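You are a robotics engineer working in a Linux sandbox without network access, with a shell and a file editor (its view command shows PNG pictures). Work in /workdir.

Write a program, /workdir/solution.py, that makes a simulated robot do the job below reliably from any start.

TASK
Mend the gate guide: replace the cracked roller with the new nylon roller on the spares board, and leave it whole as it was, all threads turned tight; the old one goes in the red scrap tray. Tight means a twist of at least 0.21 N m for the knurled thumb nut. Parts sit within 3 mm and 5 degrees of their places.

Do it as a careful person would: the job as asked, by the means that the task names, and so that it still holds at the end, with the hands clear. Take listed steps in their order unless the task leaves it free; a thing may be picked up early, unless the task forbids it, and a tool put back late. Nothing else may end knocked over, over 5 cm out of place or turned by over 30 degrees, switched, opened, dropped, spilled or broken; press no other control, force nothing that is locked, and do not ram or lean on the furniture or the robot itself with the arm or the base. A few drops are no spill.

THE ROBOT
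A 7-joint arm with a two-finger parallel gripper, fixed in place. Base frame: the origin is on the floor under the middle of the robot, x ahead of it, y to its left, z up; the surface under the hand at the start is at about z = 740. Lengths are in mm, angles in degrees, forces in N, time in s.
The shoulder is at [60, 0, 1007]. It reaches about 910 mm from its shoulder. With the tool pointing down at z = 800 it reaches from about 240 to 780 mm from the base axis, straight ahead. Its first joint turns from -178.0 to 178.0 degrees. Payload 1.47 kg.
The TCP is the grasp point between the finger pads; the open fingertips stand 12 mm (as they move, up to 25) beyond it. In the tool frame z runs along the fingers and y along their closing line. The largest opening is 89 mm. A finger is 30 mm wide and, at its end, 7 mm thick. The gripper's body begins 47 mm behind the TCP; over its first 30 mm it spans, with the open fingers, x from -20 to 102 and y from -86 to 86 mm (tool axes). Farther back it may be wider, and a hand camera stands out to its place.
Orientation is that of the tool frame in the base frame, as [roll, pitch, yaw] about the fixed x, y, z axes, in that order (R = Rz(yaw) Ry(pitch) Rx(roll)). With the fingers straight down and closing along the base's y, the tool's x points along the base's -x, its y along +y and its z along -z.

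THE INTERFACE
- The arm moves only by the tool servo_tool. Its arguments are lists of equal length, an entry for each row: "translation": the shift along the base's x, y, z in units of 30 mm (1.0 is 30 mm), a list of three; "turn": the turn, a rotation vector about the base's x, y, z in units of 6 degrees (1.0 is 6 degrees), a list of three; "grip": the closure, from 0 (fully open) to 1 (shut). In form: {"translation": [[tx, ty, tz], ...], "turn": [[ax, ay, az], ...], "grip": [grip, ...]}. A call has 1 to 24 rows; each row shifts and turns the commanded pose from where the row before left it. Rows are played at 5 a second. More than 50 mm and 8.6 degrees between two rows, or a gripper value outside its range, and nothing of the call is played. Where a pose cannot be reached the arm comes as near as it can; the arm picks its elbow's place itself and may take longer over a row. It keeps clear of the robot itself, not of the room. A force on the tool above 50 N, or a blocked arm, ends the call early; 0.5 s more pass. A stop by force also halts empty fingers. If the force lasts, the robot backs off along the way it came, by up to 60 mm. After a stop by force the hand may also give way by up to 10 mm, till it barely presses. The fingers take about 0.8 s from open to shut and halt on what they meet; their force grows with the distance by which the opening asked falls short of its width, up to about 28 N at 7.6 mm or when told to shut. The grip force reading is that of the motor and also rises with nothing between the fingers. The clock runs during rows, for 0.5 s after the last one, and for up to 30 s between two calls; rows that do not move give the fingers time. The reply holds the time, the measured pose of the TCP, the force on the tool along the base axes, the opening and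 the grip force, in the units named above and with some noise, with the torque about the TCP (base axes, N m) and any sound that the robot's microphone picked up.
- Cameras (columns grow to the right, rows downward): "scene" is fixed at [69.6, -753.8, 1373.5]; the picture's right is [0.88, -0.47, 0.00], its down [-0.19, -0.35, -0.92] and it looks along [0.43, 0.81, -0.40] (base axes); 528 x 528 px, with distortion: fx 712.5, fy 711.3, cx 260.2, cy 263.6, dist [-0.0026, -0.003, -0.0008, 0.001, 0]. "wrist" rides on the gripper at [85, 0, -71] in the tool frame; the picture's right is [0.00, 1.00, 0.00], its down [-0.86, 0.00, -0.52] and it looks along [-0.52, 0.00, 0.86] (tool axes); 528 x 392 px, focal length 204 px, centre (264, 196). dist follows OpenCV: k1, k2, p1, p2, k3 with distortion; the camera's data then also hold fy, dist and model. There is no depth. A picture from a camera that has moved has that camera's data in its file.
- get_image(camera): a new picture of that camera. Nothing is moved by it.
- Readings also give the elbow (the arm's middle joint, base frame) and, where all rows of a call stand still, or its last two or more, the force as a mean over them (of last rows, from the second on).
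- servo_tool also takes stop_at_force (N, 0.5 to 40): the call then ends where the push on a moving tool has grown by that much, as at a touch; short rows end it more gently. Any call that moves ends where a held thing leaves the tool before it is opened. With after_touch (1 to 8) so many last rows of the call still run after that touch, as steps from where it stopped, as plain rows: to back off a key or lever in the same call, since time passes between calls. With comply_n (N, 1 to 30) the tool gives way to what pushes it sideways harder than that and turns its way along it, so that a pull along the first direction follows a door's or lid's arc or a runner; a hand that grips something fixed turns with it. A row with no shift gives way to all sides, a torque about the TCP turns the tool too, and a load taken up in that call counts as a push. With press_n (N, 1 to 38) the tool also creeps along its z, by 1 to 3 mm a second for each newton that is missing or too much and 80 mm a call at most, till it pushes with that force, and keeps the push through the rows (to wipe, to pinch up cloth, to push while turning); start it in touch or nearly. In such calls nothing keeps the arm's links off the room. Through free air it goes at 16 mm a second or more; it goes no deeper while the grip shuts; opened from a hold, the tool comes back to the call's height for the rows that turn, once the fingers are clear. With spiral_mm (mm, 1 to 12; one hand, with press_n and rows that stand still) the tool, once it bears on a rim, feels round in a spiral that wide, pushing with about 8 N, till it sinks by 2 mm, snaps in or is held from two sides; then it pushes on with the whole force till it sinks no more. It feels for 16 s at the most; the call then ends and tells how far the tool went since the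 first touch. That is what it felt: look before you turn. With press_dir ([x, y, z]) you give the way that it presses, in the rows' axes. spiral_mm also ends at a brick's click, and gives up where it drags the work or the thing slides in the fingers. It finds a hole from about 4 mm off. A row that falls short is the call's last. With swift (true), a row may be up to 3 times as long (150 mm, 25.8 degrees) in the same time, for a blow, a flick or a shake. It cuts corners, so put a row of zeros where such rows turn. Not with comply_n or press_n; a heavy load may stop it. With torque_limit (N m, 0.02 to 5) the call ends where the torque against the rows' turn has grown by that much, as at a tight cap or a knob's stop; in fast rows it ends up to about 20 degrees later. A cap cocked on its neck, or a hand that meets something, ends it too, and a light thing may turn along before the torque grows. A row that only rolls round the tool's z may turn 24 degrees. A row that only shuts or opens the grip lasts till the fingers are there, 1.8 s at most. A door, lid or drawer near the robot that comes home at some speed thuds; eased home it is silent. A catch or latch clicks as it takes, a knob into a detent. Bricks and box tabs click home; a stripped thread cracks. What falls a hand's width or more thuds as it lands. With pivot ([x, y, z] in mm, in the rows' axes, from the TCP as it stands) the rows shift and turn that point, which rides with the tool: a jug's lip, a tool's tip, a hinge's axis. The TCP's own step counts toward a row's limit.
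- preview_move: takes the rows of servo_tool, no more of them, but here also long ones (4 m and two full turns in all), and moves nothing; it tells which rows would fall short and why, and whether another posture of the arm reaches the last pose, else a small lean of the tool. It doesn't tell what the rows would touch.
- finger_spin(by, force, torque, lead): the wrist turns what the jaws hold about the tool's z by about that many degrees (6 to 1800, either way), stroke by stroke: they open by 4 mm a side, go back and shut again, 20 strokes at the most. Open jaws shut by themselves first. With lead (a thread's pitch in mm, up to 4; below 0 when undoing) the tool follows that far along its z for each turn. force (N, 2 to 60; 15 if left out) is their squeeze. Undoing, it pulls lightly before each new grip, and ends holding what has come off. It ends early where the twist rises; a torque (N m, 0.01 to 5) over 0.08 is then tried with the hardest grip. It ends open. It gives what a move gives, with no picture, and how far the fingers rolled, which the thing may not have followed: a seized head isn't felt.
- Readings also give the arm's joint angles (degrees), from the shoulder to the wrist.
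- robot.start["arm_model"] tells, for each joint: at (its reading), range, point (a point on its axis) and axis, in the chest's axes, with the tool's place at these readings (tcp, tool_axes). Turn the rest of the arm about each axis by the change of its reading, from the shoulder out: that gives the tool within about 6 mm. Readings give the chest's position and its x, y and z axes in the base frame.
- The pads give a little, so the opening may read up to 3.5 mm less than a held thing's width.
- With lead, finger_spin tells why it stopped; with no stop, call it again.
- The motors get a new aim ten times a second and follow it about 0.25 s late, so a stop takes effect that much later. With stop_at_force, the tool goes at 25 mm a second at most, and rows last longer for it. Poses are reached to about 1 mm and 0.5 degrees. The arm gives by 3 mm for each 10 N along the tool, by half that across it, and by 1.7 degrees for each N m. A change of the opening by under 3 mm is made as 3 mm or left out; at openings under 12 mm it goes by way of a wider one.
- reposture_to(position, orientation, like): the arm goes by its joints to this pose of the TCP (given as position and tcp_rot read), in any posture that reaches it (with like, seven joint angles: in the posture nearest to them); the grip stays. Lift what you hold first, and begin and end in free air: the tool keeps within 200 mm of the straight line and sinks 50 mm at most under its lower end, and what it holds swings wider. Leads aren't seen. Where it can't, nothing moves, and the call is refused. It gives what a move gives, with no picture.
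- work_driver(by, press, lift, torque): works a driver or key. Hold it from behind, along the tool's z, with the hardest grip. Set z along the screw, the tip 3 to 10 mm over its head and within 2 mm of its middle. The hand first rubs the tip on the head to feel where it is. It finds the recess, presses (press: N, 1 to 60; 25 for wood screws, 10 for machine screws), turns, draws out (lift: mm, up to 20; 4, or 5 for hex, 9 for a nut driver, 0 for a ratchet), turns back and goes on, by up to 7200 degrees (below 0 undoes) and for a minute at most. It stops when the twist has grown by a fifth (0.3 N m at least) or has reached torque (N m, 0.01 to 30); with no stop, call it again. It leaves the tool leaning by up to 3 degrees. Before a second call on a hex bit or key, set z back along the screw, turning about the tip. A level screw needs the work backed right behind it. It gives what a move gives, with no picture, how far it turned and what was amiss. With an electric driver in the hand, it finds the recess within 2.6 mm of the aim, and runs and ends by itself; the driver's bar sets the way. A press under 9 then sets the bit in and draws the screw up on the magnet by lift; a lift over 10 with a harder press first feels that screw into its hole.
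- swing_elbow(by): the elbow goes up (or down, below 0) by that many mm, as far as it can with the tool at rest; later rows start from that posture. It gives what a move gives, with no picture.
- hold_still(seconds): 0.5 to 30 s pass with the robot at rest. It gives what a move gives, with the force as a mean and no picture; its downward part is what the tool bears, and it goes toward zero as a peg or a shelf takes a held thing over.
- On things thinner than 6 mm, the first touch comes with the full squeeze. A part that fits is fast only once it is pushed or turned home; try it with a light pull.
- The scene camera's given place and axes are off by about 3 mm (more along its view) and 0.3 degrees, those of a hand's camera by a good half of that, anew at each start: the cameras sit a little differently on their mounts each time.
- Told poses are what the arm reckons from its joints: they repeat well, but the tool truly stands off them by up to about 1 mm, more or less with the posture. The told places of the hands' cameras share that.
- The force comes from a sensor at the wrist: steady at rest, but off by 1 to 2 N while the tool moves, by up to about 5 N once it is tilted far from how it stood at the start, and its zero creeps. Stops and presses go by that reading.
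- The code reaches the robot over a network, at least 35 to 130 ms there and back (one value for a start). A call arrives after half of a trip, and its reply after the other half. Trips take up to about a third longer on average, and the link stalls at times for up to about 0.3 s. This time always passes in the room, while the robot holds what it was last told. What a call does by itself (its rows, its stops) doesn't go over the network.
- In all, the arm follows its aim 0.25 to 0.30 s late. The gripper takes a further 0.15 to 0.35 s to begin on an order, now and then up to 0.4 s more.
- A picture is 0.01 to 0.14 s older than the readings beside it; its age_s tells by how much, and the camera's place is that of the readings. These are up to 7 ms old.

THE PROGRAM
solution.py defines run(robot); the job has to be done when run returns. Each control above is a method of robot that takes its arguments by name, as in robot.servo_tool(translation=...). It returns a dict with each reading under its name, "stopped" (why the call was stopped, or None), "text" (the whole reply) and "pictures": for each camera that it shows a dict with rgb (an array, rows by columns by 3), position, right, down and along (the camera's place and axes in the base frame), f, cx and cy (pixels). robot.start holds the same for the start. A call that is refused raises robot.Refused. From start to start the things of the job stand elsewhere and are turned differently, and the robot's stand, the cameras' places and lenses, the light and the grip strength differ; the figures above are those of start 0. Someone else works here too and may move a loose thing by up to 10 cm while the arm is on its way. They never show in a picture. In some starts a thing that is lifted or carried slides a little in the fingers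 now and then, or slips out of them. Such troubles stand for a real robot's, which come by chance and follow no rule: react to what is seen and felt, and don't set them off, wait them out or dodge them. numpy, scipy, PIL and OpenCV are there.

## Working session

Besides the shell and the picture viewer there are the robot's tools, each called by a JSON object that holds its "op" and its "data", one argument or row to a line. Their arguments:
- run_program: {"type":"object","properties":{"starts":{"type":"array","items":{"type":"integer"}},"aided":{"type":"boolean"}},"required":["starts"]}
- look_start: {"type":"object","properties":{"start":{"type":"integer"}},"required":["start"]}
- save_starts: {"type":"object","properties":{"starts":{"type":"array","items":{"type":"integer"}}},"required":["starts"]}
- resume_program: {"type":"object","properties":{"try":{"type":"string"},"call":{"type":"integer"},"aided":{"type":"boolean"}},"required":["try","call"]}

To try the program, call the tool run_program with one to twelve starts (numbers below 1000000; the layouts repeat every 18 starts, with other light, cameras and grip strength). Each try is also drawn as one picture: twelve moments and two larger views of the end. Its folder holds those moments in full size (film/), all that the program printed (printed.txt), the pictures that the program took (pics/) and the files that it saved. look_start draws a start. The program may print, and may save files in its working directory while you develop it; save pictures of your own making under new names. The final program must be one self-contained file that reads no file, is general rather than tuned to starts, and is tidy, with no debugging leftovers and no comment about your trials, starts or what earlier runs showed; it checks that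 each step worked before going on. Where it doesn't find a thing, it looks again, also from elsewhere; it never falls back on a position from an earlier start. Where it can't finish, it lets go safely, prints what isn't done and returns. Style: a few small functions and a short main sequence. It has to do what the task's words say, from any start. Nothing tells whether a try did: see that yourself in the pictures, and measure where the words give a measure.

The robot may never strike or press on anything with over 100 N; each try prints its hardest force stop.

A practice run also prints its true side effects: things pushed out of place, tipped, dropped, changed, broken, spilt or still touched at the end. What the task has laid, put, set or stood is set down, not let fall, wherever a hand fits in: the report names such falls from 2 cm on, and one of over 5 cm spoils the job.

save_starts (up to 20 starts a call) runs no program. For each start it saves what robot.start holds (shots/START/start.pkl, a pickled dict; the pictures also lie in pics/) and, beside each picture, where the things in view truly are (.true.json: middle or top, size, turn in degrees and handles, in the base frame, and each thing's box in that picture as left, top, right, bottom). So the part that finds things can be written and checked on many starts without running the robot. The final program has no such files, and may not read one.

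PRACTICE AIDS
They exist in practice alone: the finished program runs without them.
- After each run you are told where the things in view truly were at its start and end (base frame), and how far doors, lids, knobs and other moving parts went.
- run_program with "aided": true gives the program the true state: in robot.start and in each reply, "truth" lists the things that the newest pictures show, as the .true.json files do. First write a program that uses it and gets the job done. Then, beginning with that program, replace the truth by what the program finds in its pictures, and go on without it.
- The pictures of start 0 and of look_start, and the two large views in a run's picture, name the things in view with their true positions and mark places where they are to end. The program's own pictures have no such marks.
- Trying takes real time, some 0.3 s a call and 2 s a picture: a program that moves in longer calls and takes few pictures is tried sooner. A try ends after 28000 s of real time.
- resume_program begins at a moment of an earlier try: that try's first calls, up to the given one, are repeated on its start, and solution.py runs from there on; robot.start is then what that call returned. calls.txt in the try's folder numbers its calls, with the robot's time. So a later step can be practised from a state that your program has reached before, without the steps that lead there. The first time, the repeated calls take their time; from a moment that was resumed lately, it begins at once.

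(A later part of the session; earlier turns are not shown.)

```bash
cd /workdir && sed -n 1,420p dev/final_v2.py
```

```text
"""Mend the gate guide: swap its cracked roller for the new one and screw it together again.

Everything is found with the wrist camera, by fitting the outlines of simple solids to its
pictures. Lengths are in mm, angles in degrees. The pose of a thing or of the hand is the array
[x, y, z, yaw, tilt]: yaw is a heading, and tilt leans the thing's axis (or the fingers) that way.
"""
import itertools
import math

import cv2
import numpy as np
from scipy import ndimage
from scipy.optimize import least_squares
from scipy.spatial.transform import Rotation

TABLE = 740.0
STUD_TIP = TABLE + 98
NUT_RISE = 7.0                         # from a tight nut up to one that rests on the first thread
PITCH = 1.25
TIGHT = 0.3                            # N m, with a margin over the 0.21 asked for
CLOSE_LOOK = TABLE + 155               # TCP height for pictures of the guide
SURVEY = TABLE + 330                   # TCP height at which the hand clears the placard
SHOULDER = np.array([60.0, 0.0, 1007.0])
CAMERA = np.array([85.0, 0.0, -71.0])  # in the tool frame
FULL_OPENING = 89.0
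LEAN_BACK, LEAN_OUT = -28, 62          # as far as the hand can lean when it is down at the table
TRIES = 5
UP = np.array([0.0, 0.0, 1.0])
X, Y, Z, YAW, TILT = range(5)


class Mishap(Exception):
    """A step didn't work, and is worth another try."""


# ---------------------------------------------------------------- geometry

def wrap(angle, period=360):
    return (angle + period / 2) % period - period / 2


def heading(yaw):
    return np.array([math.cos(math.radians(yaw)), math.sin(math.radians(yaw)), 0.0])


def bearing(point):
    return math.degrees(math.atan2(point[Y] - SHOULDER[Y], point[X] - SHOULDER[X]))


def gap(a, b):
    """Level distance between two points or poses."""
    return math.hypot(a[X] - b[X], a[Y] - b[Y])


def gaps(some, others):
    """Level distances between all pairs from two sets of points."""
    return np.linalg.norm(np.atleast_2d(some)[:, None, :2] - np.atleast_2d(others)[:, :2], axis=2)


def pose_of(point, z, yaw=0.0, tilt=0.0):
    return np.array([point[X], point[Y], z, yaw, tilt], float)


def shifted(pose, shift):
    return pose + np.r_[shift, 0.0, 0.0]


def thing_axes(pose):
    return Rotation.from_euler("ZY", pose[3:], degrees=True).as_matrix()


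def tool_axes(pose):
    return thing_axes(pose * [1, 1, 1, 1, -1]) * [1, -1, -1]


def placed(points, pose):
    return points @ thing_axes(pose).T + pose[:3]


def hand_pose(point, offset, yaw, lean=0.0):
    """The hand's pose that brings a place in the tool frame to a point."""
    pose = pose_of(point, point[Z], bearing(point) + wrap(yaw - bearing(point)), lean)
    return shifted(pose, -tool_axes(pose) @ offset)


def corners(low, high):
    return np.array(list(itertools.product(*zip(low, high))), float)


def block(*size, step=1000):
    """Points all through a block."""
    return np.array(list(itertools.product(*(np.linspace(-s / 2, s / 2, math.ceil(s / step) + 1) for s in size))))


def cylinder(diameter, height, step=1000):
    """Rings of points round a cylinder."""
    return np.array([heading(a) * diameter / 2 + z for a in range(0, 360, 12) for z in block(0, 0, height, step=step)])


def grid(middle, half, z, step=4):
    """A level square of points, rows along x."""
    x, y = np.mgrid[-half:half + 1:step, -half:half + 1:step]
    return np.dstack([x + middle[X], y + middle[Y], np.full(x.shape, z)])


def fingertip(opening):
    """How far the fingertips stand beyond the TCP: the fingers swing on 55 mm links."""
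    return math.sqrt(55 ** 2 - (opening / 2 - 9) ** 2) - 30


def hand_boxes(opening):
    """Boxes (low, high) in the tool frame: fingers and knuckles, then body, camera and wrist."""
    y, tip = opening / 2, fingertip(opening)
    right = [((-15, y, -10), (15, y + 9, tip)), ((-18, y - 3, -47), (18, y + 26, -10))]
    left = [((lo[X], -hi[Y], lo[Z]), (hi[X], -lo[Y], hi[Z])) for lo, hi in right]
    return np.array(right + left + [((-24, -y - 42, -80), (30, y + 42, -47)), ((30, -24, -130), (103, 24, -47)),
                                    ((-56, -58, -215), (56, 58, -80)), ((-118, -70, -290), (56, 70, -215))], float)


def over_table(pose, boxes):
    """The TCP height at which the boxes would touch the table."""
    rise = tool_axes(pose)[Z]
    return TABLE - (boxes * rise).min(axis=1).sum(axis=1).min()


def over_things(pose, boxes, points, margin):
    """The TCP height down to which the boxes, coming from above, keep a margin from the points."""
    axes = tool_axes(pose)
    local = (points - [pose[X], pose[Y], 0]) @ axes
    ends = (local[:, None, None] - (boxes + [[-margin], [margin]])) / (axes[Z] + 1e-9)
    top, bottom = ends.max(axis=2).min(axis=2), ends.min(axis=2).max(axis=2)
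    return top[top > bottom].max(initial=TABLE)


def reachable(pose):
    """Whether the wrist, 247 behind the TCP and 76 to the shoulder's side, has room and reach."""
    along = tool_axes(pose)[:, Z]
    flange = pose[:3] - 247 * along - SHOULDER
    axial = flange @ along
    radial = np.linalg.norm(flange - axial * along)
    return (math.hypot(axial, radial - 76) < 640 and gap(flange, (0, 0)) > 230
            and abs(pose[YAW] - bearing(pose)) < 155)


class Thing:
    """A block (length, width, height) or a cylinder (diameter, height), with its pose once known."""

    def __init__(self, name, colour, size, outline=None, seat=None, collar=0.0, finger_room=1.5):
        self.name, self.colour, self.round = name, colour, len(size) == 2
        self.length, self.width, self.height = size[0], size[-2], size[-1]
        solid = cylinder if self.round else block
        self.body = solid(*size, step=8)
        self.outline = solid(*size) if outline is None else outline     # what shows, inside the chamfers
        self.seat = seat                                # its middle, along the guide and over the table
        self.collar = collar                            # how far it reaches below the body
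        self.foot = self.height / 2 + collar
        self.sag = self.height / 3                      # how far it may slide down in the fingers
        self.finger_room = finger_room                  # the fingers stay so far above its foot
        self.mounted, self.pose, self.roll = False, None, 0
        self.mirage = 0.0                               # how far above its seat it shows when it is on it

    def covers(self, point, margin=0.0):
        """Whether a point lies over or under this block."""
        along, across, _ = np.abs((point[:3] - self.pose[:3]) @ thing_axes(self.pose))
        return along < self.length / 2 - margin and across < self.width / 2 - margin

    def depth(self, pose):
        """How far its lowest point lies below its middle."""
        cos, sin = heading(pose[TILT])[:2]
        return max(self.height / 2 * abs(cos) + self.length / 2 * abs(sin), self.foot * cos)

    def lay(self, roll):
        """Takes a bar to lie flat, to lean sideways or, at 90, to stand on its edge. Only its top shows."""
        self.width, self.height = sorted((self.width, self.height), reverse=roll != 90)
        turn = Rotation.from_euler("x", wrap(roll, 90), degrees=True)
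        self.body = turn.apply(block(self.length, self.width, self.height, step=8))
        self.outline = turn.apply(block(self.length - 0.6, self.width + 0.3, 0) + (self.height / 2 - 0.6) * UP)
        self.roll, self.foot, self.finger_room = roll, self.body[:, Z].max(), max(self.height - 12, 1.5)


# ---------------------------------------------------------------- pictures

def ramp(values, zero, one):
    return np.clip((values - zero) / (one - zero), 0, 1)


def blur(image, sigma):
    return cv2.GaussianBlur(image, (0, 0), sigma)


def sample(image, pixels):
    return ndimage.map_coordinates(image, [pixels[..., 1], pixels[..., 0]], order=1)


def table_colour(rgb):
    """The shares of red, green and blue in the table, which is the warmest large area short of red."""
    colours = blur(rgb, 2).reshape(-1, 3)
    colours = colours[colours.mean(axis=1) > 40]
    colours /= colours.mean(axis=1, keepdims=True)
    colours = colours[colours[:, 1] > 0.9]
    warmth = colours @ (1, 0, -1)
    colour = np.median(colours[warmth >= np.percentile(warmth, 80)], axis=0)
    for _ in range(3):
        colour = np.median(colours[np.abs(colours - colour).max(axis=1) < 0.05], axis=0)
    return colour


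class Camera:
    """What is learnt about the wrist camera."""

    def __init__(self):
        self.mount = np.zeros(6)        # shift (mm) and turn (degrees) in its own axes
        self.wood = None                # the table's colour; while None, the next picture gives it


class Picture:
    """A wrist picture, with its colours taken relative to the table's."""

    def __init__(self, camera, data, opening):
        self.camera = camera
        self.place = np.array(data["position"], float)
        self.axes = np.column_stack([data["right"], data["down"], data["along"]])
        self.focal = np.array([data["f"], data.get("fy", data["f"])])
        self.centre = np.array([data["cx"], data["cy"]], float)
        rgb = data["rgb"].astype(np.float32)
        if data.get("dist") is not None:
            matrix = np.array([[self.focal[0], 0, data["cx"]], [0, self.focal[1], data["cy"]], [0, 0, 1]])
            rgb = cv2.undistort(rgb, matrix, np.array(data["dist"], float))
        self.visible = np.ones(rgb.shape[:2], np.float32)
        self.visible[int(self.centre[1] + 0.5 * self.focal[1]):] = 0
        from_tool = self.axes @ [[0, 1, 0], [-0.856, 0, -0.518], [-0.518, 0, 0.856]]
        for low, high in hand_boxes(opening)[:4]:
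            self.hide((corners(low, high) - CAMERA) @ from_tool.T + self.place)
        if camera.wood is None:
            camera.wood = table_colour(rgb)
        self.read_colours(rgb / camera.wood)

    def read_colours(self, rgb):
        """Soft masks for each colour, and edge images that are free of wood grain and shadows."""
        red, green, blue = cv2.split(blur(rgb, 0.7))
        light = (red + green + blue) / 3
        warm, olive, yellow = (blur(channel, 0.8) / (blur(light, 0.8) + 5) for channel in
                               (red - blue, 2 * green - red - blue, green - blue))
        wood = (np.abs(blur(warm, 2)) < 0.12) & (np.abs(blur(olive, 3)) < 0.04) & (self.visible > 0)
        level = np.median(light[wood]) if wood.sum() > 2000 else np.median(light)
        grey, brass = ramp(warm, -0.12, -0.22), ramp(yellow, 0.2, 0.35) * ramp(olive, -0.05, 0.1)
        glare = ramp(light, 185, 215) * cv2.dilate(blur(brass, 1), np.ones((17, 17)))
        self.masks = {"wood": wood.astype(np.float32), "grey": grey, "brass": np.maximum(brass, glare),
                      "white": grey * ramp(light / level, 1.0, 1.3), "red": ramp(olive, -0.2, -0.4),
                      "olive": ramp(blur(olive, 1), 0.04, 0.1) * (1 - brass)}
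        scale = 0.5 * (level + light)
        self.edges = {"grey": (blue - red) / level, "white": (blue - red) / level,
                      "brass": np.maximum(0.5 * (green - blue) / scale, 0.2 * ramp(light / level, 1.4, 2.6)),
                      "red": 0.5 * (red - green) / scale, "olive": 2 * blur(olive, 0.8)}
        shade = np.log(rgb.mean(axis=2, dtype=float) + 10)
        self.details = [blur(shade, size) - blur(shade, 4 * size) for size in (2.5, 1)]

    def project(self, points, mount=None):
        mount = self.camera.mount if mount is None else mount
        turn = Rotation.from_rotvec(mount[3:], degrees=True).as_matrix()
        local = ((points - self.place) @ self.axes - mount[:3]) @ turn
        return local[..., :2] / np.maximum(local[..., 2:], 1.0) * self.focal + self.centre

    def hide(self, points):
        """Leaves out what these points cover, with a rim round it."""
        ahead = points[(points - self.place) @ self.axes[:, Z] > 15]
        if len(ahead):
            hull = cv2.convexHull(self.project(ahead).astype(np.int32))
            cv2.fillConvexPoly(self.visible, hull, 0)
            cv2.polylines(self.visible, [hull], True, 0, 8)

    def seen(self, colour, points):
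        """How much each of these points shows the colour; 0 where it can't be seen."""
        return sample(self.masks[colour] * self.visible, self.project(points))

    def cover(self, thing, pose):
        """How much of a thing at this pose shows its colour."""
        return self.seen(thing.colour, placed(thing.outline * 0.7, pose)).mean()

    def trace(self, solid, colour, pose, reach):
        """Points on a convex solid's outline, their outward normals in the picture, the pixels of
        the edges found within reach of them, and how far off these are (NaN where there is none)."""
        pixels = self.project(placed(solid, pose))
        hull = cv2.convexHull(pixels.astype(np.float32), returnPoints=False).ravel()
        hull = np.r_[hull, hull[0]]
        sides = np.diff(pixels[hull], axis=0)
        ends = np.r_[0, np.cumsum(np.linalg.norm(sides, axis=1))]
        steps = np.arange(0.5, ends[-1], max(2.0, ends[-1] / 250))
        points = np.column_stack([np.interp(steps, ends, solid[hull, k]) for k in range(3)])
        normals = sides[np.searchsorted(ends, steps) - 1][:, ::-1] * [1, -1]
        normals /= np.linalg.norm(normals, axis=1, keepdims=True)
        at = self.project(placed(points, pose))
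        offsets = np.arange(-reach - 1.5, reach + 1.6, 0.5)
        lines = at[:, None] + normals[:, None] * offsets[:, None]
        clear = sample(self.visible, lines).min(axis=1) > 0.9
        along = normals[:, None, ::-1] * [1, -1]
        profile = sum(sample(self.edges[colour], lines + k * along) for k in (-1, 0, 1)) / 3
        drop, offsets = profile[:, :-4] - profile[:, 4:], offsets[2:-2]
        steepest = np.argmax(drop[:, 1:-1], axis=1) + 1
        before, peak, after = (drop[np.arange(len(drop)), steepest + k] for k in (-1, 0, 1))
        off = offsets[steepest] + 0.25 * (after - before) / np.maximum(2 * peak - before - after, 1e-6)
        off[(peak < 0.035) | (peak < np.maximum(before, after))] = np.nan
        return points[clear], normals[clear], (at + normals * off[:, None])[clear], off[clear]


def fit(pictures, solids, pose, free, reaches=(8, 4, 2, 2), calibrate=False):
    """Moves the free entries of a pose (and, to calibrate, the camera's mount) till the outlines of
    the solids (points, colour) lie on edges. Gives the pose and the share of the outline that does."""
    camera, pose, free = pictures[0].camera, np.array(pose, float), list(free)
    likely = np.array([1.7, 1.7, 3.0, 0.2, 0.2, 0.2])

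    def trace(reach):
        return [(picture, *picture.trace(*solid, pose, reach)) for picture in pictures for solid in solids]

    def misses(values, traces):
        trial = pose.copy()
        trial[free] = values[:len(free)]
        mount = values[len(free):] if calibrate else None
        rows = [np.nan_to_num(((picture.project(placed(points, trial), mount) - edges) * normals).sum(axis=1))
                for picture, points, normals, edges, _ in traces]
        if not calibrate:                               # glare swells an outline all round
            rows = [row - 0.8 * row.sum() / max(len(row), 1) for row in rows]
        rows.append(0.02 * (trial - pose))
        return np.concatenate(rows + ([np.tile(0.15 * mount / likely, 20)] if calibrate else []))

    for reach in reaches:
        values = least_squares(misses, np.r_[pose[free], camera.mount if calibrate else []], args=(trace(reach),),
                               loss="cauchy", f_scale=reach / 4, max_nfev=8).x
        pose[free] = values[:len(free)]
        if calibrate:
            camera.mount = values[len(free):]
    off = np.concatenate([traced[-1] for traced in trace(3)])
    return pose, np.nan_to_num(np.exp(-0.5 * off ** 2)).sum() / max(len(off), 20 * len(pictures))


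def best(results):
    """The best of some (pose, quality) pairs."""
    return max(results, key=lambda result: result[1])


def fit_thing(pictures, thing, pose, free, reaches=(8, 4, 2, 2)):
    return fit(pictures, [(thing.outline, thing.colour)], pose, free, reaches)


def track(picture, points, details, pose):
    """Shifts and turns a level pose till its points show the details that they showed before.
    Gives the pose and how alike they then are."""
    def seen(values, image):
        return sample(image, picture.project(placed(points, pose_of(values, pose[Z], values[2]))))

    values = pose[[X, Y, YAW]]
    for image, detail in zip(picture.details, details):
        values = least_squares(lambda step: seen(values + step, image) - detail, np.zeros(3),
                               loss="cauchy", f_scale=0.05, max_nfev=12).x + values
    return pose_of(values, pose[Z], values[2]), np.corrcoef(seen(values, image), detail)[0, 1]


def patches(pictures, thing, middle, half, heights, least, lone=1.0):
    """Poses, best first, at which all the pictures show a patch of the thing's colour and size.
    The same colour round about counts against a patch, with the weight lone."""
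    x, y, _ = grid((0, 0), 4 * int(thing.length / 8 + 7), 0).transpose(2, 0, 1)
    guesses, scores = list(itertools.product(heights, [0] if thing.round else range(0, 180, 6))), []
    for height, group in itertools.groupby(guesses, key=lambda guess: guess[0]):
        points = grid(middle, half, height)
        colour = np.min([picture.seen(thing.colour, points) for picture in pictures], axis=0)
        for u, v, _ in (heading(yaw) for _, yaw in group):
            out = (np.hypot(x, y) - thing.width / 2 if thing.round else
                   np.maximum(np.abs(x * u + y * v) - thing.length / 2, np.abs(y * u - x * v) - thing.width / 2))
            inside, around = out < 0, (out > min(thing.width / 5, 10)) & (out < 24)
            scores.append(cv2.filter2D(colour, -1, inside / inside.sum() - lone * around / around.sum()))
    score, which, found = np.max(scores, axis=0), np.argmax(scores, axis=0), []
    while score.max() > least and len(found) < 12:
        cell = np.unravel_index(score.argmax(), score.shape)
        found.append(pose_of(points[cell], *guesses[which[cell]]))
        score[np.linalg.norm(points - points[cell], axis=2) < max(30, thing.length / 2)] = 0
    return found


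def bars(pictures, thing, middle, heights):
    """Level poses, best first, at which the pictures show edges on all four sides of a block."""
    level, cells, found = grid((0, 0), 200, thing.height / 2), (thing.length // 4, thing.width // 4), []
    for height, yaw in itertools.product(heights, thing.pose[YAW] + np.arange(-90, 90, 5)):
        points, score = placed(level, pose_of(middle, height, yaw)), 0
        for picture in pictures:
            pixels = picture.project(points)
            image, visible = sample(picture.edges[thing.colour], pixels), sample(picture.visible, pixels)
            for axis, way in itertools.product((0, 1), (1, -1)):
                drop = visible * ramp(np.roll(image, way, axis) - np.roll(image, -way, axis), 0.02, 0.08)
                side = ndimage.uniform_filter1d(drop, cells[1 - axis], 1 - axis)
                score += np.roll(side, -way * cells[axis] // 2, axis)
        found.append((score.max(), pose_of(points.reshape(-1, 3)[score.argmax()], height, yaw)))
    return [pose for _, pose in sorted(found, key=lambda entry: -entry[0])]


def best_fit(pictures, part, point, likely):
    """The pose about a point, standing or fallen, in which a part fits the pictures best, and how well."""
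    heights = TABLE + part.foot + np.arange(0, 100, 12)
    guesses = patches(pictures, part, point, 160, heights, 0.15) if part.round else bars(pictures, part, point, heights)
    turns = [(0, 0)] + [(yaw, 90) for yaw in range(0, 180, 30) if part.round]
    turns += [(yaw, 45) for yaw in range(0, 360, 45) if part.collar]    # resting on collar and rim
    starts = ((0, ()), (0, (Z,)), (part.height / 2, ()))                # a guess may be the lit top alone
    found, best_quality = None, 0.45 if part.round else 0.56
    for guess in (likely[0], *guesses[:3], *likely[1:]):
        for (yaw, tilt), (lower, height) in itertools.product(turns, starts):
            free = (X, Y) if part.round and not tilt else (X, Y, YAW)
            pose = pose_of(guess, guess[Z] - part.foot - lower, guess[YAW] + yaw, tilt)
            pose, _ = fit_thing(pictures, part, shifted(pose, part.depth(pose) * UP), free + height, (7, 4))
            pose, quality = fit_thing(pictures, part, pose, (*free, Z) if part.round else range(5), (3, 3, 2))
            quality -= 0.05 * bool(tilt)
            if quality > best_quality and placed(part.outline, pose)[:, Z].min() > TABLE - 3:
                found, best_quality = pose, quality
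        if best_quality > 0.78:
            break
    return found, best_quality


def recognise(pictures, part, point, likely):
    """A part's pose about a point, or None. Tells which way a nut's collar points and how a bar lies."""
    if not part.round:
        fits = []
```

{"op": "run_program", "data": {
  "starts": [300,301,302,303,304,305,306,307,308,309,310,311],
  "aided": false
}}

```text
start 300: the program ran to its end; ended at 1623 s after 536 calls; force stops 0; side effects: none; picture: runs/047_start300/film.png
truly, at the start (base frame, mm): gate guide base middle [251.0, -466.0, 789.0], turned -175.0 degrees; nylon roller middle [296.0, -462.0, 786.0], turned -175.0 degrees; roller spacer middle [296.0, -462.0, 812.0], turned -175.0 degrees; nylon roller middle [254.0, -590.0, 760.0], turned 144.0 degrees; roller spacer middle [206.0, -469.0, 812.0], turned -175.0 degrees; guide bridge middle [251.0, -466.0, 823.0], turned -175.0 degrees; knurled thumb nut middle [296.0, -462.0, 835.0], turned -175.0 degrees; knurled thumb nut middle [206.0, -469.0, 835.0], turned -175.0 degrees; cracked roller middle [206.0, -469.0, 786.0], turned -175.0 degrees
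truly, at the end (base frame, mm): gate guide base middle [249.0, -466.0, 789.0], turned -175.0 degrees; nylon roller middle [294.0, -462.0, 786.0], turned -175.0 degrees; roller spacer middle [294.0, -462.0, 812.0], turned -175.0 degrees; nylon roller middle [204.0, -471.0, 786.0], turned 144.0 degrees; roller spacer middle [204.0, -471.0, 812.0], turned -175.0 degrees; guide bridge middle [249.0, -466.0, 823.0], turned -175.0 degrees; knurled thumb nut middle [294.0, -462.0, 835.0], turned 127.0 degrees; knurled thumb nut middle [204.0, -471.0, 835.0], turned 33.0 degrees; cracked roller middle [-8.0, -559.0, 764.0], turned -175.0 degrees; guide scrap top [-8.0, -557.0, 744.0], turned -172.0 degrees; red scrap tray middle [-8.0, -557.0, 757.0], turned -172.0 degrees; leaflet middle [260.0, -750.0, 873.0], turned 180.0 degrees
put on the new roller: it has moved
put on the bridge: the fingers don't hold it
The gate guide is mended.

start 301: the program ran to its end; ended at 1296 s after 398 calls; force stops 0; side effects: none; picture: runs/047_start301/film.png
truly, at the start (base frame, mm): gate guide base middle [542.0, 311.0, 789.0], turned -121.0 degrees; nylon roller middle [565.0, 350.0, 786.0], turned -121.0 degrees; roller spacer middle [565.0, 350.0, 812.0], turned -121.0 degrees; nylon roller middle [613.0, 530.0, 775.0], turned 27.0 degrees; roller spacer middle [519.0, 272.0, 812.0], turned -121.0 degrees; guide bridge middle [542.0, 311.0, 823.0], turned -121.0 degrees; knurled thumb nut middle [565.0, 350.0, 835.0], turned -121.0 degrees; knurled thumb nut middle [519.0, 272.0, 835.0], turned -121.0 degrees; cracked roller middle [519.0, 272.0, 786.0], turned -121.0 degrees; guide scrap top [595.0, 23.0, 744.0], turned -77.0 degrees; leaflet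 middle [800.0, 310.0, 873.0], turned -90.0 degrees; red scrap tray middle [595.0, 23.0, 757.0], turned -77.0 degrees; spares board middle [578.0, 557.0, 747.0], turned -91.0 degrees
truly, at the end (base frame, mm): gate guide base middle [541.0, 311.0, 789.0], turned -121.0 degrees; nylon roller middle [564.0, 350.0, 786.0], turned -121.0 degrees; roller spacer middle [564.0, 350.0, 812.0], turned -121.0 degrees; nylon roller middle [518.0, 273.0, 786.0], turned 35.0 degrees; roller spacer middle [518.0, 272.0, 812.0], turned -121.0 degrees; guide bridge middle [540.0, 311.0, 823.0], turned -120.0 degrees; knurled thumb nut middle [564.0, 350.0, 835.0], turned -70.0 degrees; knurled thumb nut middle [518.0, 272.0, 835.0], turned -180.0 degrees; cracked roller middle [595.0, 24.0, 764.0], turned -121.0 degrees; guide scrap top [595.0, 23.0, 744.0], turned -77.0 degrees; red scrap tray middle [595.0, 23.0, 757.0], turned -77.0 degrees
The gate guide is mended.

start 302: the program ran to its end; ended at 1250 s after 356 calls; force stops 0; side effects: none; picture: runs/047_start302/film.png
truly, at the start (base frame, mm): gate guide base middle [540.0, -393.0, 789.0], turned -154.0 degrees; nylon roller middle [580.0, -374.0, 786.0], turned -154.0 degrees; roller spacer middle [580.0, -374.0, 812.0], turned -154.0 degrees; nylon roller middle [655.0, -218.0, 775.0], turned 158.0 degrees; roller spacer middle [499.0, -413.0, 812.0], turned -154.0 degrees; guide bridge middle [540.0, -393.0, 823.0], turned -154.0 degrees; knurled thumb nut middle [580.0, -374.0, 835.0], turned -154.0 degrees; knurled thumb nut middle [499.0, -413.0, 835.0], turned -154.0 degrees; cracked roller middle [499.0, -413.0, 786.0], turned -154.0 degrees; guide scrap top [407.0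, -578.0, 744.0], turned -145.0 degrees
truly, at the end (base frame, mm): gate guide base middle [540.0, -394.0, 789.0], turned -154.0 degrees; nylon roller middle [580.0, -374.0, 786.0], turned -154.0 degrees; roller spacer middle [580.0, -374.0, 812.0], turned -154.0 degrees; nylon roller middle [499.0, -414.0, 786.0], turned 160.0 degrees; roller spacer middle [499.0, -414.0, 812.0], turned 157.0 degrees; guide bridge middle [539.0, -395.0, 823.0], turned -154.0 degrees; knurled thumb nut middle [580.0, -374.0, 835.0], turned -137.0 degrees; knurled thumb nut middle [499.0, -414.0, 835.0], turned -140.0 degrees; cracked roller middle [408.0, -579.0, 764.0], turned -154.0 degrees; guide scrap top [407.0, -578.0, 744.0], turned -145.0 degrees
The gate guide is mended.

start 303: the program ran to its end; ended at 1330 s after 394 calls; force stops 0; side effects: none; picture: runs/047_start303/film.png
truly, at the start (base frame, mm): gate guide base middle [658.0, 283.0, 789.0], turned -97.0 degrees; nylon roller middle [664.0, 328.0, 786.0], turned -97.0 degrees; roller spacer middle [664.0, 328.0, 812.0], turned -97.0 degrees; nylon roller middle [726.0, 565.0, 775.0], turned -35.0 degrees; roller spacer middle [652.0, 239.0, 812.0], turned -97.0 degrees; guide bridge middle [658.0, 283.0, 823.0], turned -97.0 degrees; knurled thumb nut middle [664.0, 328.0, 835.0], turned -97.0 degrees; knurled thumb nut middle [652.0, 239.0, 835.0], turned -97.0 degrees; cracked roller middle [652.0, 239.0, 786.0], turned -97.0 degrees; guide scrap top [664.0, -30.0, 744.0], turned -77.0 degrees
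truly, at the end (base frame, mm): gate guide base middle [659.0, 283.0, 789.0], turned -97.0 degrees; nylon roller middle [664.0, 327.0, 786.0], turned -97.0 degrees; roller spacer middle [664.0, 327.0, 812.0], turned -97.0 degrees; nylon roller middle [653.0, 238.0, 786.0], turned -67.0 degrees; roller spacer middle [653.0, 238.0, 812.0], turned -97.0 degrees; guide bridge middle [659.0, 283.0, 823.0], turned -97.0 degrees; knurled thumb nut middle [664.0, 327.0, 835.0], turned -60.0 degrees; knurled thumb nut middle [653.0, 238.0, 835.0], turned -85.0 degrees; cracked roller middle [665.0, -30.0, 764.0], turned -98.0 degrees; guide scrap top [664.0, -30.0, 744.0], turned -77.0 degrees; red scrap tray middle [664.0, -30.0, 757.0], turned -77.0 degrees
The gate guide is mended.

start 304: the program ran to its end; ended at 1582 s after 525 calls; force stops 0; side effects: none; picture: runs/047_start304/film.png
truly, at the start (base frame, mm): gate guide base middle [559.0, 275.0, 789.0], turned -88.0 degrees; nylon roller middle [557.0, 320.0, 786.0], turned -88.0 degrees; roller spacer middle [557.0, 320.0, 812.0], turned -88.0 degrees; nylon roller middle [642.0, 517.0, 775.0], turned -92.0 degrees; roller spacer middle [561.0, 230.0, 812.0], turned -88.0 degrees; guide bridge middle [559.0, 275.0, 823.0], turned -88.0 degrees; knurled thumb nut middle [557.0, 320.0, 835.0], turned -88.0 degrees; knurled thumb nut middle [561.0, 230.0, 835.0], turned -88.0 degrees; cracked roller middle [561.0, 230.0, 786.0], turned -88.0 degrees; guide scrap top [593.0, -11.0, 744.0], turned -93.0 degrees; red scrap tray middle [593.0, -11.0, 757.0], turned -93.0 degrees
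truly, at the end (base frame, mm): gate guide base middle [558.0, 275.0, 789.0], turned -88.0 degrees; nylon roller middle [556.0, 320.0, 786.0], turned -88.0 degrees; roller spacer middle [556.0, 320.0, 812.0], turned -88.0 degrees; nylon roller middle [560.0, 229.0, 786.0], turned -129.0 degrees; roller spacer middle [560.0, 230.0, 812.0], turned -87.0 degrees; guide bridge middle [558.0, 275.0, 823.0], turned -88.0 degrees; knurled thumb nut middle [556.0, 320.0, 835.0], turned -95.0 degrees; knurled thumb nut middle [560.0, 230.0, 835.0], turned -30.0 degrees; cracked roller middle [594.0, -10.0, 764.0], turned 93.0 degrees; guide scrap top [593.0, -11.0, 744.0], turned -92.0 degrees; red scrap tray middle [593.0, -11.0, 757.0], turned -92.0 degrees
take off the thumb nut: the fingers don't hold it
put the cracked roller in the scrap tray: the fingers don't hold it
The gate guide is mended.

start 305: the program ran to its end; ended at 1294 s after 376 calls; force stops 0; side effects: none; picture: runs/047_start305/film.png
truly, at the start (base frame, mm): gate guide base middle [470.0, 307.0, 789.0], turned -65.0 degrees; nylon roller middle [451.0, 348.0, 786.0], turned -65.0 degrees; roller spacer middle [451.0, 348.0, 812.0], turned -65.0 degrees; nylon roller middle [572.0, 467.0, 760.0], turned -1.0 degrees; roller spacer middle [488.0, 267.0, 812.0], turned -65.0 degrees; guide bridge middle [470.0, 307.0, 823.0], turned -65.0 degrees; knurled thumb nut middle [451.0, 348.0, 835.0], turned -65.0 degrees; knurled thumb nut middle [488.0, 267.0, 835.0], turned -65.0 degrees; cracked roller middle [488.0, 267.0, 786.0], turned -65.0 degrees; guide scrap top [562.0, 81.0, 744.0], turned -62.0 degrees; red scrap tray middle [562.0, 81.0, 757.0], turned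 -62.0 degrees
truly, at the end (base frame, mm): gate guide base middle [467.0, 305.0, 789.0], turned -66.0 degrees; nylon roller middle [449.0, 346.0, 786.0], turned -66.0 degrees; roller spacer middle [449.0, 346.0, 812.0], turned -66.0 degrees; nylon roller middle [486.0, 265.0, 786.0], turned 167.0 degrees; roller spacer middle [485.0, 264.0, 812.0], turned -65.0 degrees; guide bridge middle [467.0, 305.0, 823.0], turned -66.0 degrees; knurled thumb nut middle [448.0, 346.0, 835.0], turned -27.0 degrees; knurled thumb nut middle [486.0, 265.0, 835.0], turned -48.0 degrees; cracked roller middle [562.0, 80.0, 764.0], turned -65.0 degrees; guide scrap top [562.0, 81.0, 744.0], turned -62.0 degrees; red scrap tray middle [562.0, 81.0, 757.0], turned -62.0 degrees
The gate guide is mended.

start 306: the program ran to its end; ended at 1456 s after 470 calls; force stops 0; side effects: none; picture: runs/047_start306/film.png
truly, at the start (base frame, mm): gate guide base middle [610.0, 250.0, 789.0], turned -60.0 degrees; nylon roller middle [587.0, 289.0, 786.0], turned -60.0 degrees; roller spacer middle [587.0, 289.0, 812.0], turned -60.0 degrees; nylon roller middle [633.0, 547.0, 775.0], turned -29.0 degrees; roller spacer middle [632.0, 211.0, 812.0], turned -60.0 degrees; guide bridge middle [610.0, 250.0, 823.0], turned -60.0 degrees; knurled thumb nut middle [587.0, 289.0, 835.0], turned -60.0 degrees; knurled thumb nut middle [632.0, 211.0, 835.0], turned -60.0 degrees; cracked roller middle [632.0, 211.0, 786.0], turned -60.0 degrees; guide scrap top [664.0, 22.0, 744.0], turned -82.0 degrees; red scrap tray middle [664.0, 22.0, 757.0], turned -82.0 degrees
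truly, at the end (base frame, mm): gate guide base middle [610.0, 250.0, 789.0], turned -60.0 degrees; nylon roller middle [587.0, 289.0, 786.0], turned -60.0 degrees; roller spacer middle [587.0, 289.0, 812.0], turned -60.0 degrees; nylon roller middle [633.0, 212.0, 786.0], turned -76.0 degrees; roller spacer middle [633.0, 212.0, 812.0], turned -60.0 degrees; guide bridge middle [610.0, 251.0, 823.0], turned -60.0 degrees; knurled thumb nut middle [587.0, 289.0, 835.0], turned -158.0 degrees; knurled thumb nut middle [633.0, 211.0, 835.0], turned 58.0 degrees; cracked roller middle [665.0, 23.0, 764.0], turned -60.0 degrees; guide scrap top [664.0, 22.0, 744.0], turned -82.0 degrees; red scrap tray middle [664.0, 22.0, 757.0], turned -82.0 degrees
put on the bridge: it has moved
The gate guide is mended.

start 307: the program ran to its end; ended at 1341 s after 393 calls; force stops 0; side effects: none; picture: runs/047_start307/film.png
truly, at the start (base frame, mm): gate guide base middle [542.0, 239.0, 789.0], turned -128.0 degrees; nylon roller middle [569.0, 274.0, 786.0], turned -128.0 degrees; roller spacer middle [569.0, 274.0, 812.0], turned -128.0 degrees; nylon roller middle [724.0, 530.0, 775.0], turned -78.0 degrees; roller spacer middle [514.0, 204.0, 812.0], turned -128.0 degrees; guide bridge middle [542.0, 239.0, 823.0], turned -128.0 degrees; knurled thumb nut middle [569.0, 274.0, 835.0], turned -128.0 degrees; knurled thumb nut middle [514.0, 204.0, 835.0], turned -128.0 degrees; cracked roller middle [514.0, 204.0, 786.0], turned -128.0 degrees
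truly, at the end (base frame, mm): gate guide base middle [540.0, 238.0, 789.0], turned -127.0 degrees; nylon roller middle [567.0, 274.0, 786.0], turned -128.0 degrees; roller spacer middle [567.0, 274.0, 812.0], turned -128.0 degrees; nylon roller middle [513.0, 202.0, 786.0], turned -64.0 degrees; roller spacer middle [513.0, 202.0, 812.0], turned -127.0 degrees; guide bridge middle [540.0, 239.0, 823.0], turned -127.0 degrees; knurled thumb nut middle [567.0, 274.0, 835.0], turned 12.0 degrees; knurled thumb nut middle [513.0, 202.0, 835.0], turned -69.0 degrees; cracked roller middle [696.0, 15.0, 764.0], turned -127.0 degrees; guide scrap top [695.0, 15.0, 744.0], turned -109.0 degrees
The gate guide is mended.

start 308: the program ran to its end; ended at 1294 s after 384 calls; force stops 0; side effects: none; picture: runs/047_start308/film.png
truly, at the start (base frame, mm): gate guide base middle [506.0, 410.0, 789.0], turned -87.0 degrees; nylon roller middle [503.0, 455.0, 786.0], turned -87.0 degrees; roller spacer middle [503.0, 455.0, 812.0], turned -87.0 degrees; nylon roller middle [611.0, 574.0, 760.0], turned -171.0 degrees; roller spacer middle [508.0, 365.0, 812.0], turned -87.0 degrees; guide bridge middle [506.0, 410.0, 823.0], turned -87.0 degrees; knurled thumb nut middle [503.0, 455.0, 835.0], turned -87.0 degrees; knurled thumb nut middle [508.0, 365.0, 835.0], turned -87.0 degrees; cracked roller middle [508.0, 365.0, 786.0], turned -87.0 degrees; guide scrap top [592.0, 160.0, 744.0], turned -78.0 degrees
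truly, at the end (base frame, mm): gate guide base middle [506.0, 410.0, 789.0], turned -87.0 degrees; nylon roller middle [503.0, 455.0, 786.0], turned -87.0 degrees; roller spacer middle [503.0, 455.0, 812.0], turned -87.0 degrees; nylon roller middle [509.0, 366.0, 786.0], turned 169.0 degrees; roller spacer middle [508.0, 365.0, 812.0], turned -87.0 degrees; guide bridge middle [505.0, 410.0, 823.0], turned -86.0 degrees; knurled thumb nut middle [503.0, 455.0, 835.0], turned -31.0 degrees; knurled thumb nut middle [508.0, 365.0, 835.0], turned 151.0 degrees; cracked roller middle [593.0, 161.0, 764.0], turned -82.0 degrees; guide scrap top [592.0, 160.0, 744.0], turned -78.0 degrees; red scrap tray middle [592.0, 160.0, 757.0], turned -78.0 degrees
The gate guide is mended.

start 309: the program ran to its end; ended at 1349 s after 419 calls; force stops 0; side effects: none; picture: runs/047_start309/film.png
truly, at the start (base frame, mm): gate guide base middle [548.0, 259.0, 789.0], turned -109.0 degrees; nylon roller middle [562.0, 302.0, 786.0], turned -109.0 degrees; roller spacer middle [562.0, 302.0, 812.0], turned -109.0 degrees; nylon roller middle [540.0, 460.0, 775.0], turned 0.0 degrees; roller spacer middle [533.0, 217.0, 812.0], turned -109.0 degrees; guide bridge middle [548.0, 259.0, 823.0], turned -109.0 degrees; knurled thumb nut middle [562.0, 302.0, 835.0], turned -109.0 degrees; knurled thumb nut middle [533.0, 217.0, 835.0], turned -109.0 degrees; cracked roller middle [533.0, 217.0, 786.0], turned -109.0 degrees; guide scrap top [623.0, -27.0, 744.0], turned -63.0 degrees
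truly, at the end (base frame, mm): gate guide base middle [546.0, 259.0, 789.0], turned -109.0 degrees; nylon roller middle [561.0, 302.0, 786.0], turned -109.0 degrees; roller spacer middle [561.0, 302.0, 812.0], turned -109.0 degrees; nylon roller middle [531.0, 217.0, 786.0], turned 0.0 degrees; roller spacer middle [532.0, 217.0, 812.0], turned -110.0 degrees; guide bridge middle [546.0, 259.0, 823.0], turned -110.0 degrees; knurled thumb nut middle [561.0, 302.0, 835.0], turned 173.0 degrees; knurled thumb nut middle [531.0, 217.0, 835.0], turned -2.0 degrees; cracked roller middle [622.0, -27.0, 764.0], turned -120.0 degrees; guide scrap top [623.0, -27.0, 744.0], turned -63.0 degrees; red scrap tray middle [623.0, -27.0, 757.0], turned -63.0 degrees
put the cracked roller in the scrap tray: the fingers don't hold it
The gate guide is mended.

start 310: the program ran to its end; ended at 1263 s after 391 calls; force stops 0; side effects: none; picture: runs/047_start310/film.png
truly, at the start (base frame, mm): gate guide base middle [534.0, 249.0, 789.0], turned -106.0 degrees; nylon roller middle [547.0, 293.0, 786.0], turned -106.0 degrees; roller spacer middle [547.0, 293.0, 812.0], turned -106.0 degrees; nylon roller middle [518.0, 543.0, 775.0], turned 48.0 degrees; roller spacer middle [522.0, 206.0, 812.0], turned -106.0 degrees; guide bridge middle [534.0, 249.0, 823.0], turned -106.0 degrees; knurled thumb nut middle [547.0, 293.0, 835.0], turned -106.0 degrees; knurled thumb nut middle [522.0, 206.0, 835.0], turned -106.0 degrees; cracked roller middle [522.0, 206.0, 786.0], turned -106.0 degrees; guide scrap top [576.0, -35.0, 744.0], turned -71.0 degrees; red scrap tray middle [576.0, -35.0, 757.0], turned -71.0 degrees
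truly, at the end (base frame, mm): gate guide base middle [533.0, 249.0, 789.0], turned -106.0 degrees; nylon roller middle [546.0, 292.0, 786.0], turned -106.0 degrees; roller spacer middle [546.0, 292.0, 812.0], turned -106.0 degrees; nylon roller middle [521.0, 206.0, 786.0], turned 59.0 degrees; roller spacer middle [521.0, 206.0, 812.0], turned -106.0 degrees; guide bridge middle [533.0, 250.0, 823.0], turned -106.0 degrees; knurled thumb nut middle [546.0, 293.0, 835.0], turned 153.0 degrees; knurled thumb nut middle [521.0, 206.0, 835.0], turned 154.0 degrees; cracked roller middle [576.0, -35.0, 764.0], turned -106.0 degrees; guide scrap top [576.0, -35.0, 744.0], turned -71.0 degrees; red scrap tray middle [576.0, -35.0, 757.0], turned -71.0 degrees
The gate guide is mended.

start 311: the program ran to its end; ended at 1258 s after 372 calls; force stops 0; side effects: none; picture: runs/047_start311/film.png
truly, at the start (base frame, mm): gate guide base middle [190.0, -486.0, 789.0], turned -116.0 degrees; nylon roller middle [210.0, -446.0, 786.0], turned -116.0 degrees; roller spacer middle [210.0, -446.0, 812.0], turned -116.0 degrees; nylon roller middle [330.0, -583.0, 760.0], turned -148.0 degrees; roller spacer middle [170.0, -526.0, 812.0], turned -116.0 degrees; guide bridge middle [190.0, -486.0, 823.0], turned -116.0 degrees; knurled thumb nut middle [210.0, -446.0, 835.0], turned -116.0 degrees; knurled thumb nut middle [170.0, -526.0, 835.0], turned -116.0 degrees; cracked roller middle [170.0, -526.0, 786.0], turned -116.0 degrees; guide scrap top [-14.0, -527.0, 744.0], turned 171.0 degrees; spares board middle [492.0, -525.0, 747.0], turned 175.0 degrees
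truly, at the end (base frame, mm): gate guide base middle [190.0, -486.0, 789.0], turned -116.0 degrees; nylon roller middle [210.0, -445.0, 786.0], turned -116.0 degrees; roller spacer middle [210.0, -445.0, 812.0], turned -116.0 degrees; nylon roller middle [170.0, -527.0, 786.0], turned -148.0 degrees; roller spacer middle [170.0, -526.0, 812.0], turned -116.0 degrees; guide bridge middle [190.0, -487.0, 823.0], turned -116.0 degrees; knurled thumb nut middle [210.0, -445.0, 835.0], turned 79.0 degrees; knurled thumb nut middle [170.0, -526.0, 835.0], turned 81.0 degrees; cracked roller middle [-12.0, -528.0, 764.0], turned -116.0 degrees; guide scrap top [-14.0, -527.0, 744.0], turned 171.0 degrees; red scrap tray middle [-14.0, -527.0, 757.0], turned 171.0 degrees; leaflet middle [248.0, -750.0, 873.0], turned -180.0 degrees
The gate guide is mended.
```

View /workdir/runs/047_start300/film.png

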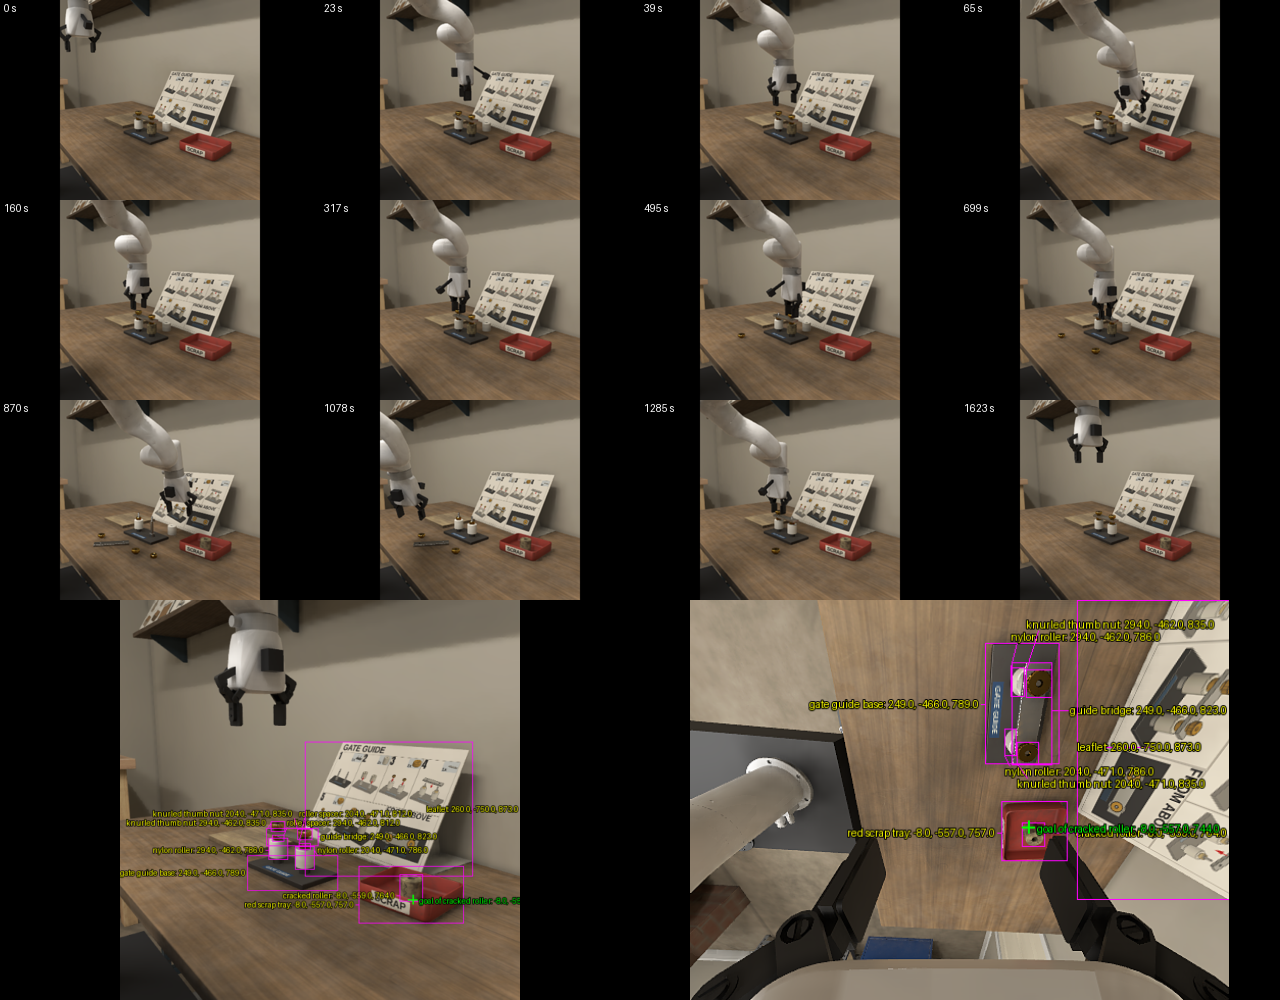

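```bash
cd /workdir && ls runs/047_start300 && cat runs/047_start300/printed.txt && grep -n "finger_spin" runs/047_start300/calls.txt | tail -12 | cut -c1-400; tail -5 runs/047_start300/calls.txt | cut -c1-300
```

```text
calls.txt
film
film.png
pics
printed.txt
solution.py
put on the new roller: it has moved
put on the bridge: the fingers don't hold it
The gate guide is mended.
60:60 230.3 s finger_spin
77:77 316.7 s finger_spin
103:103 419.1 s finger_spin
113:113 494.6 s finger_spin
123:123 572.6 s finger_spin
138:138 663.6 s finger_spin
477:477 1285.0 s finger_spin
487:487 1376.4 s finger_spin
488:488 1383.5 s finger_spin
516:516 1501.0 s finger_spin
530:530 1600.1 s finger_spin
531:531 1613.0 s finger_spin
532 1614.9 s servo_tool
533 1619.6 s servo_tool
534 1620.7 s hold_still
535 1620.8 s get_image
536 1623.4 s servo_tool
```

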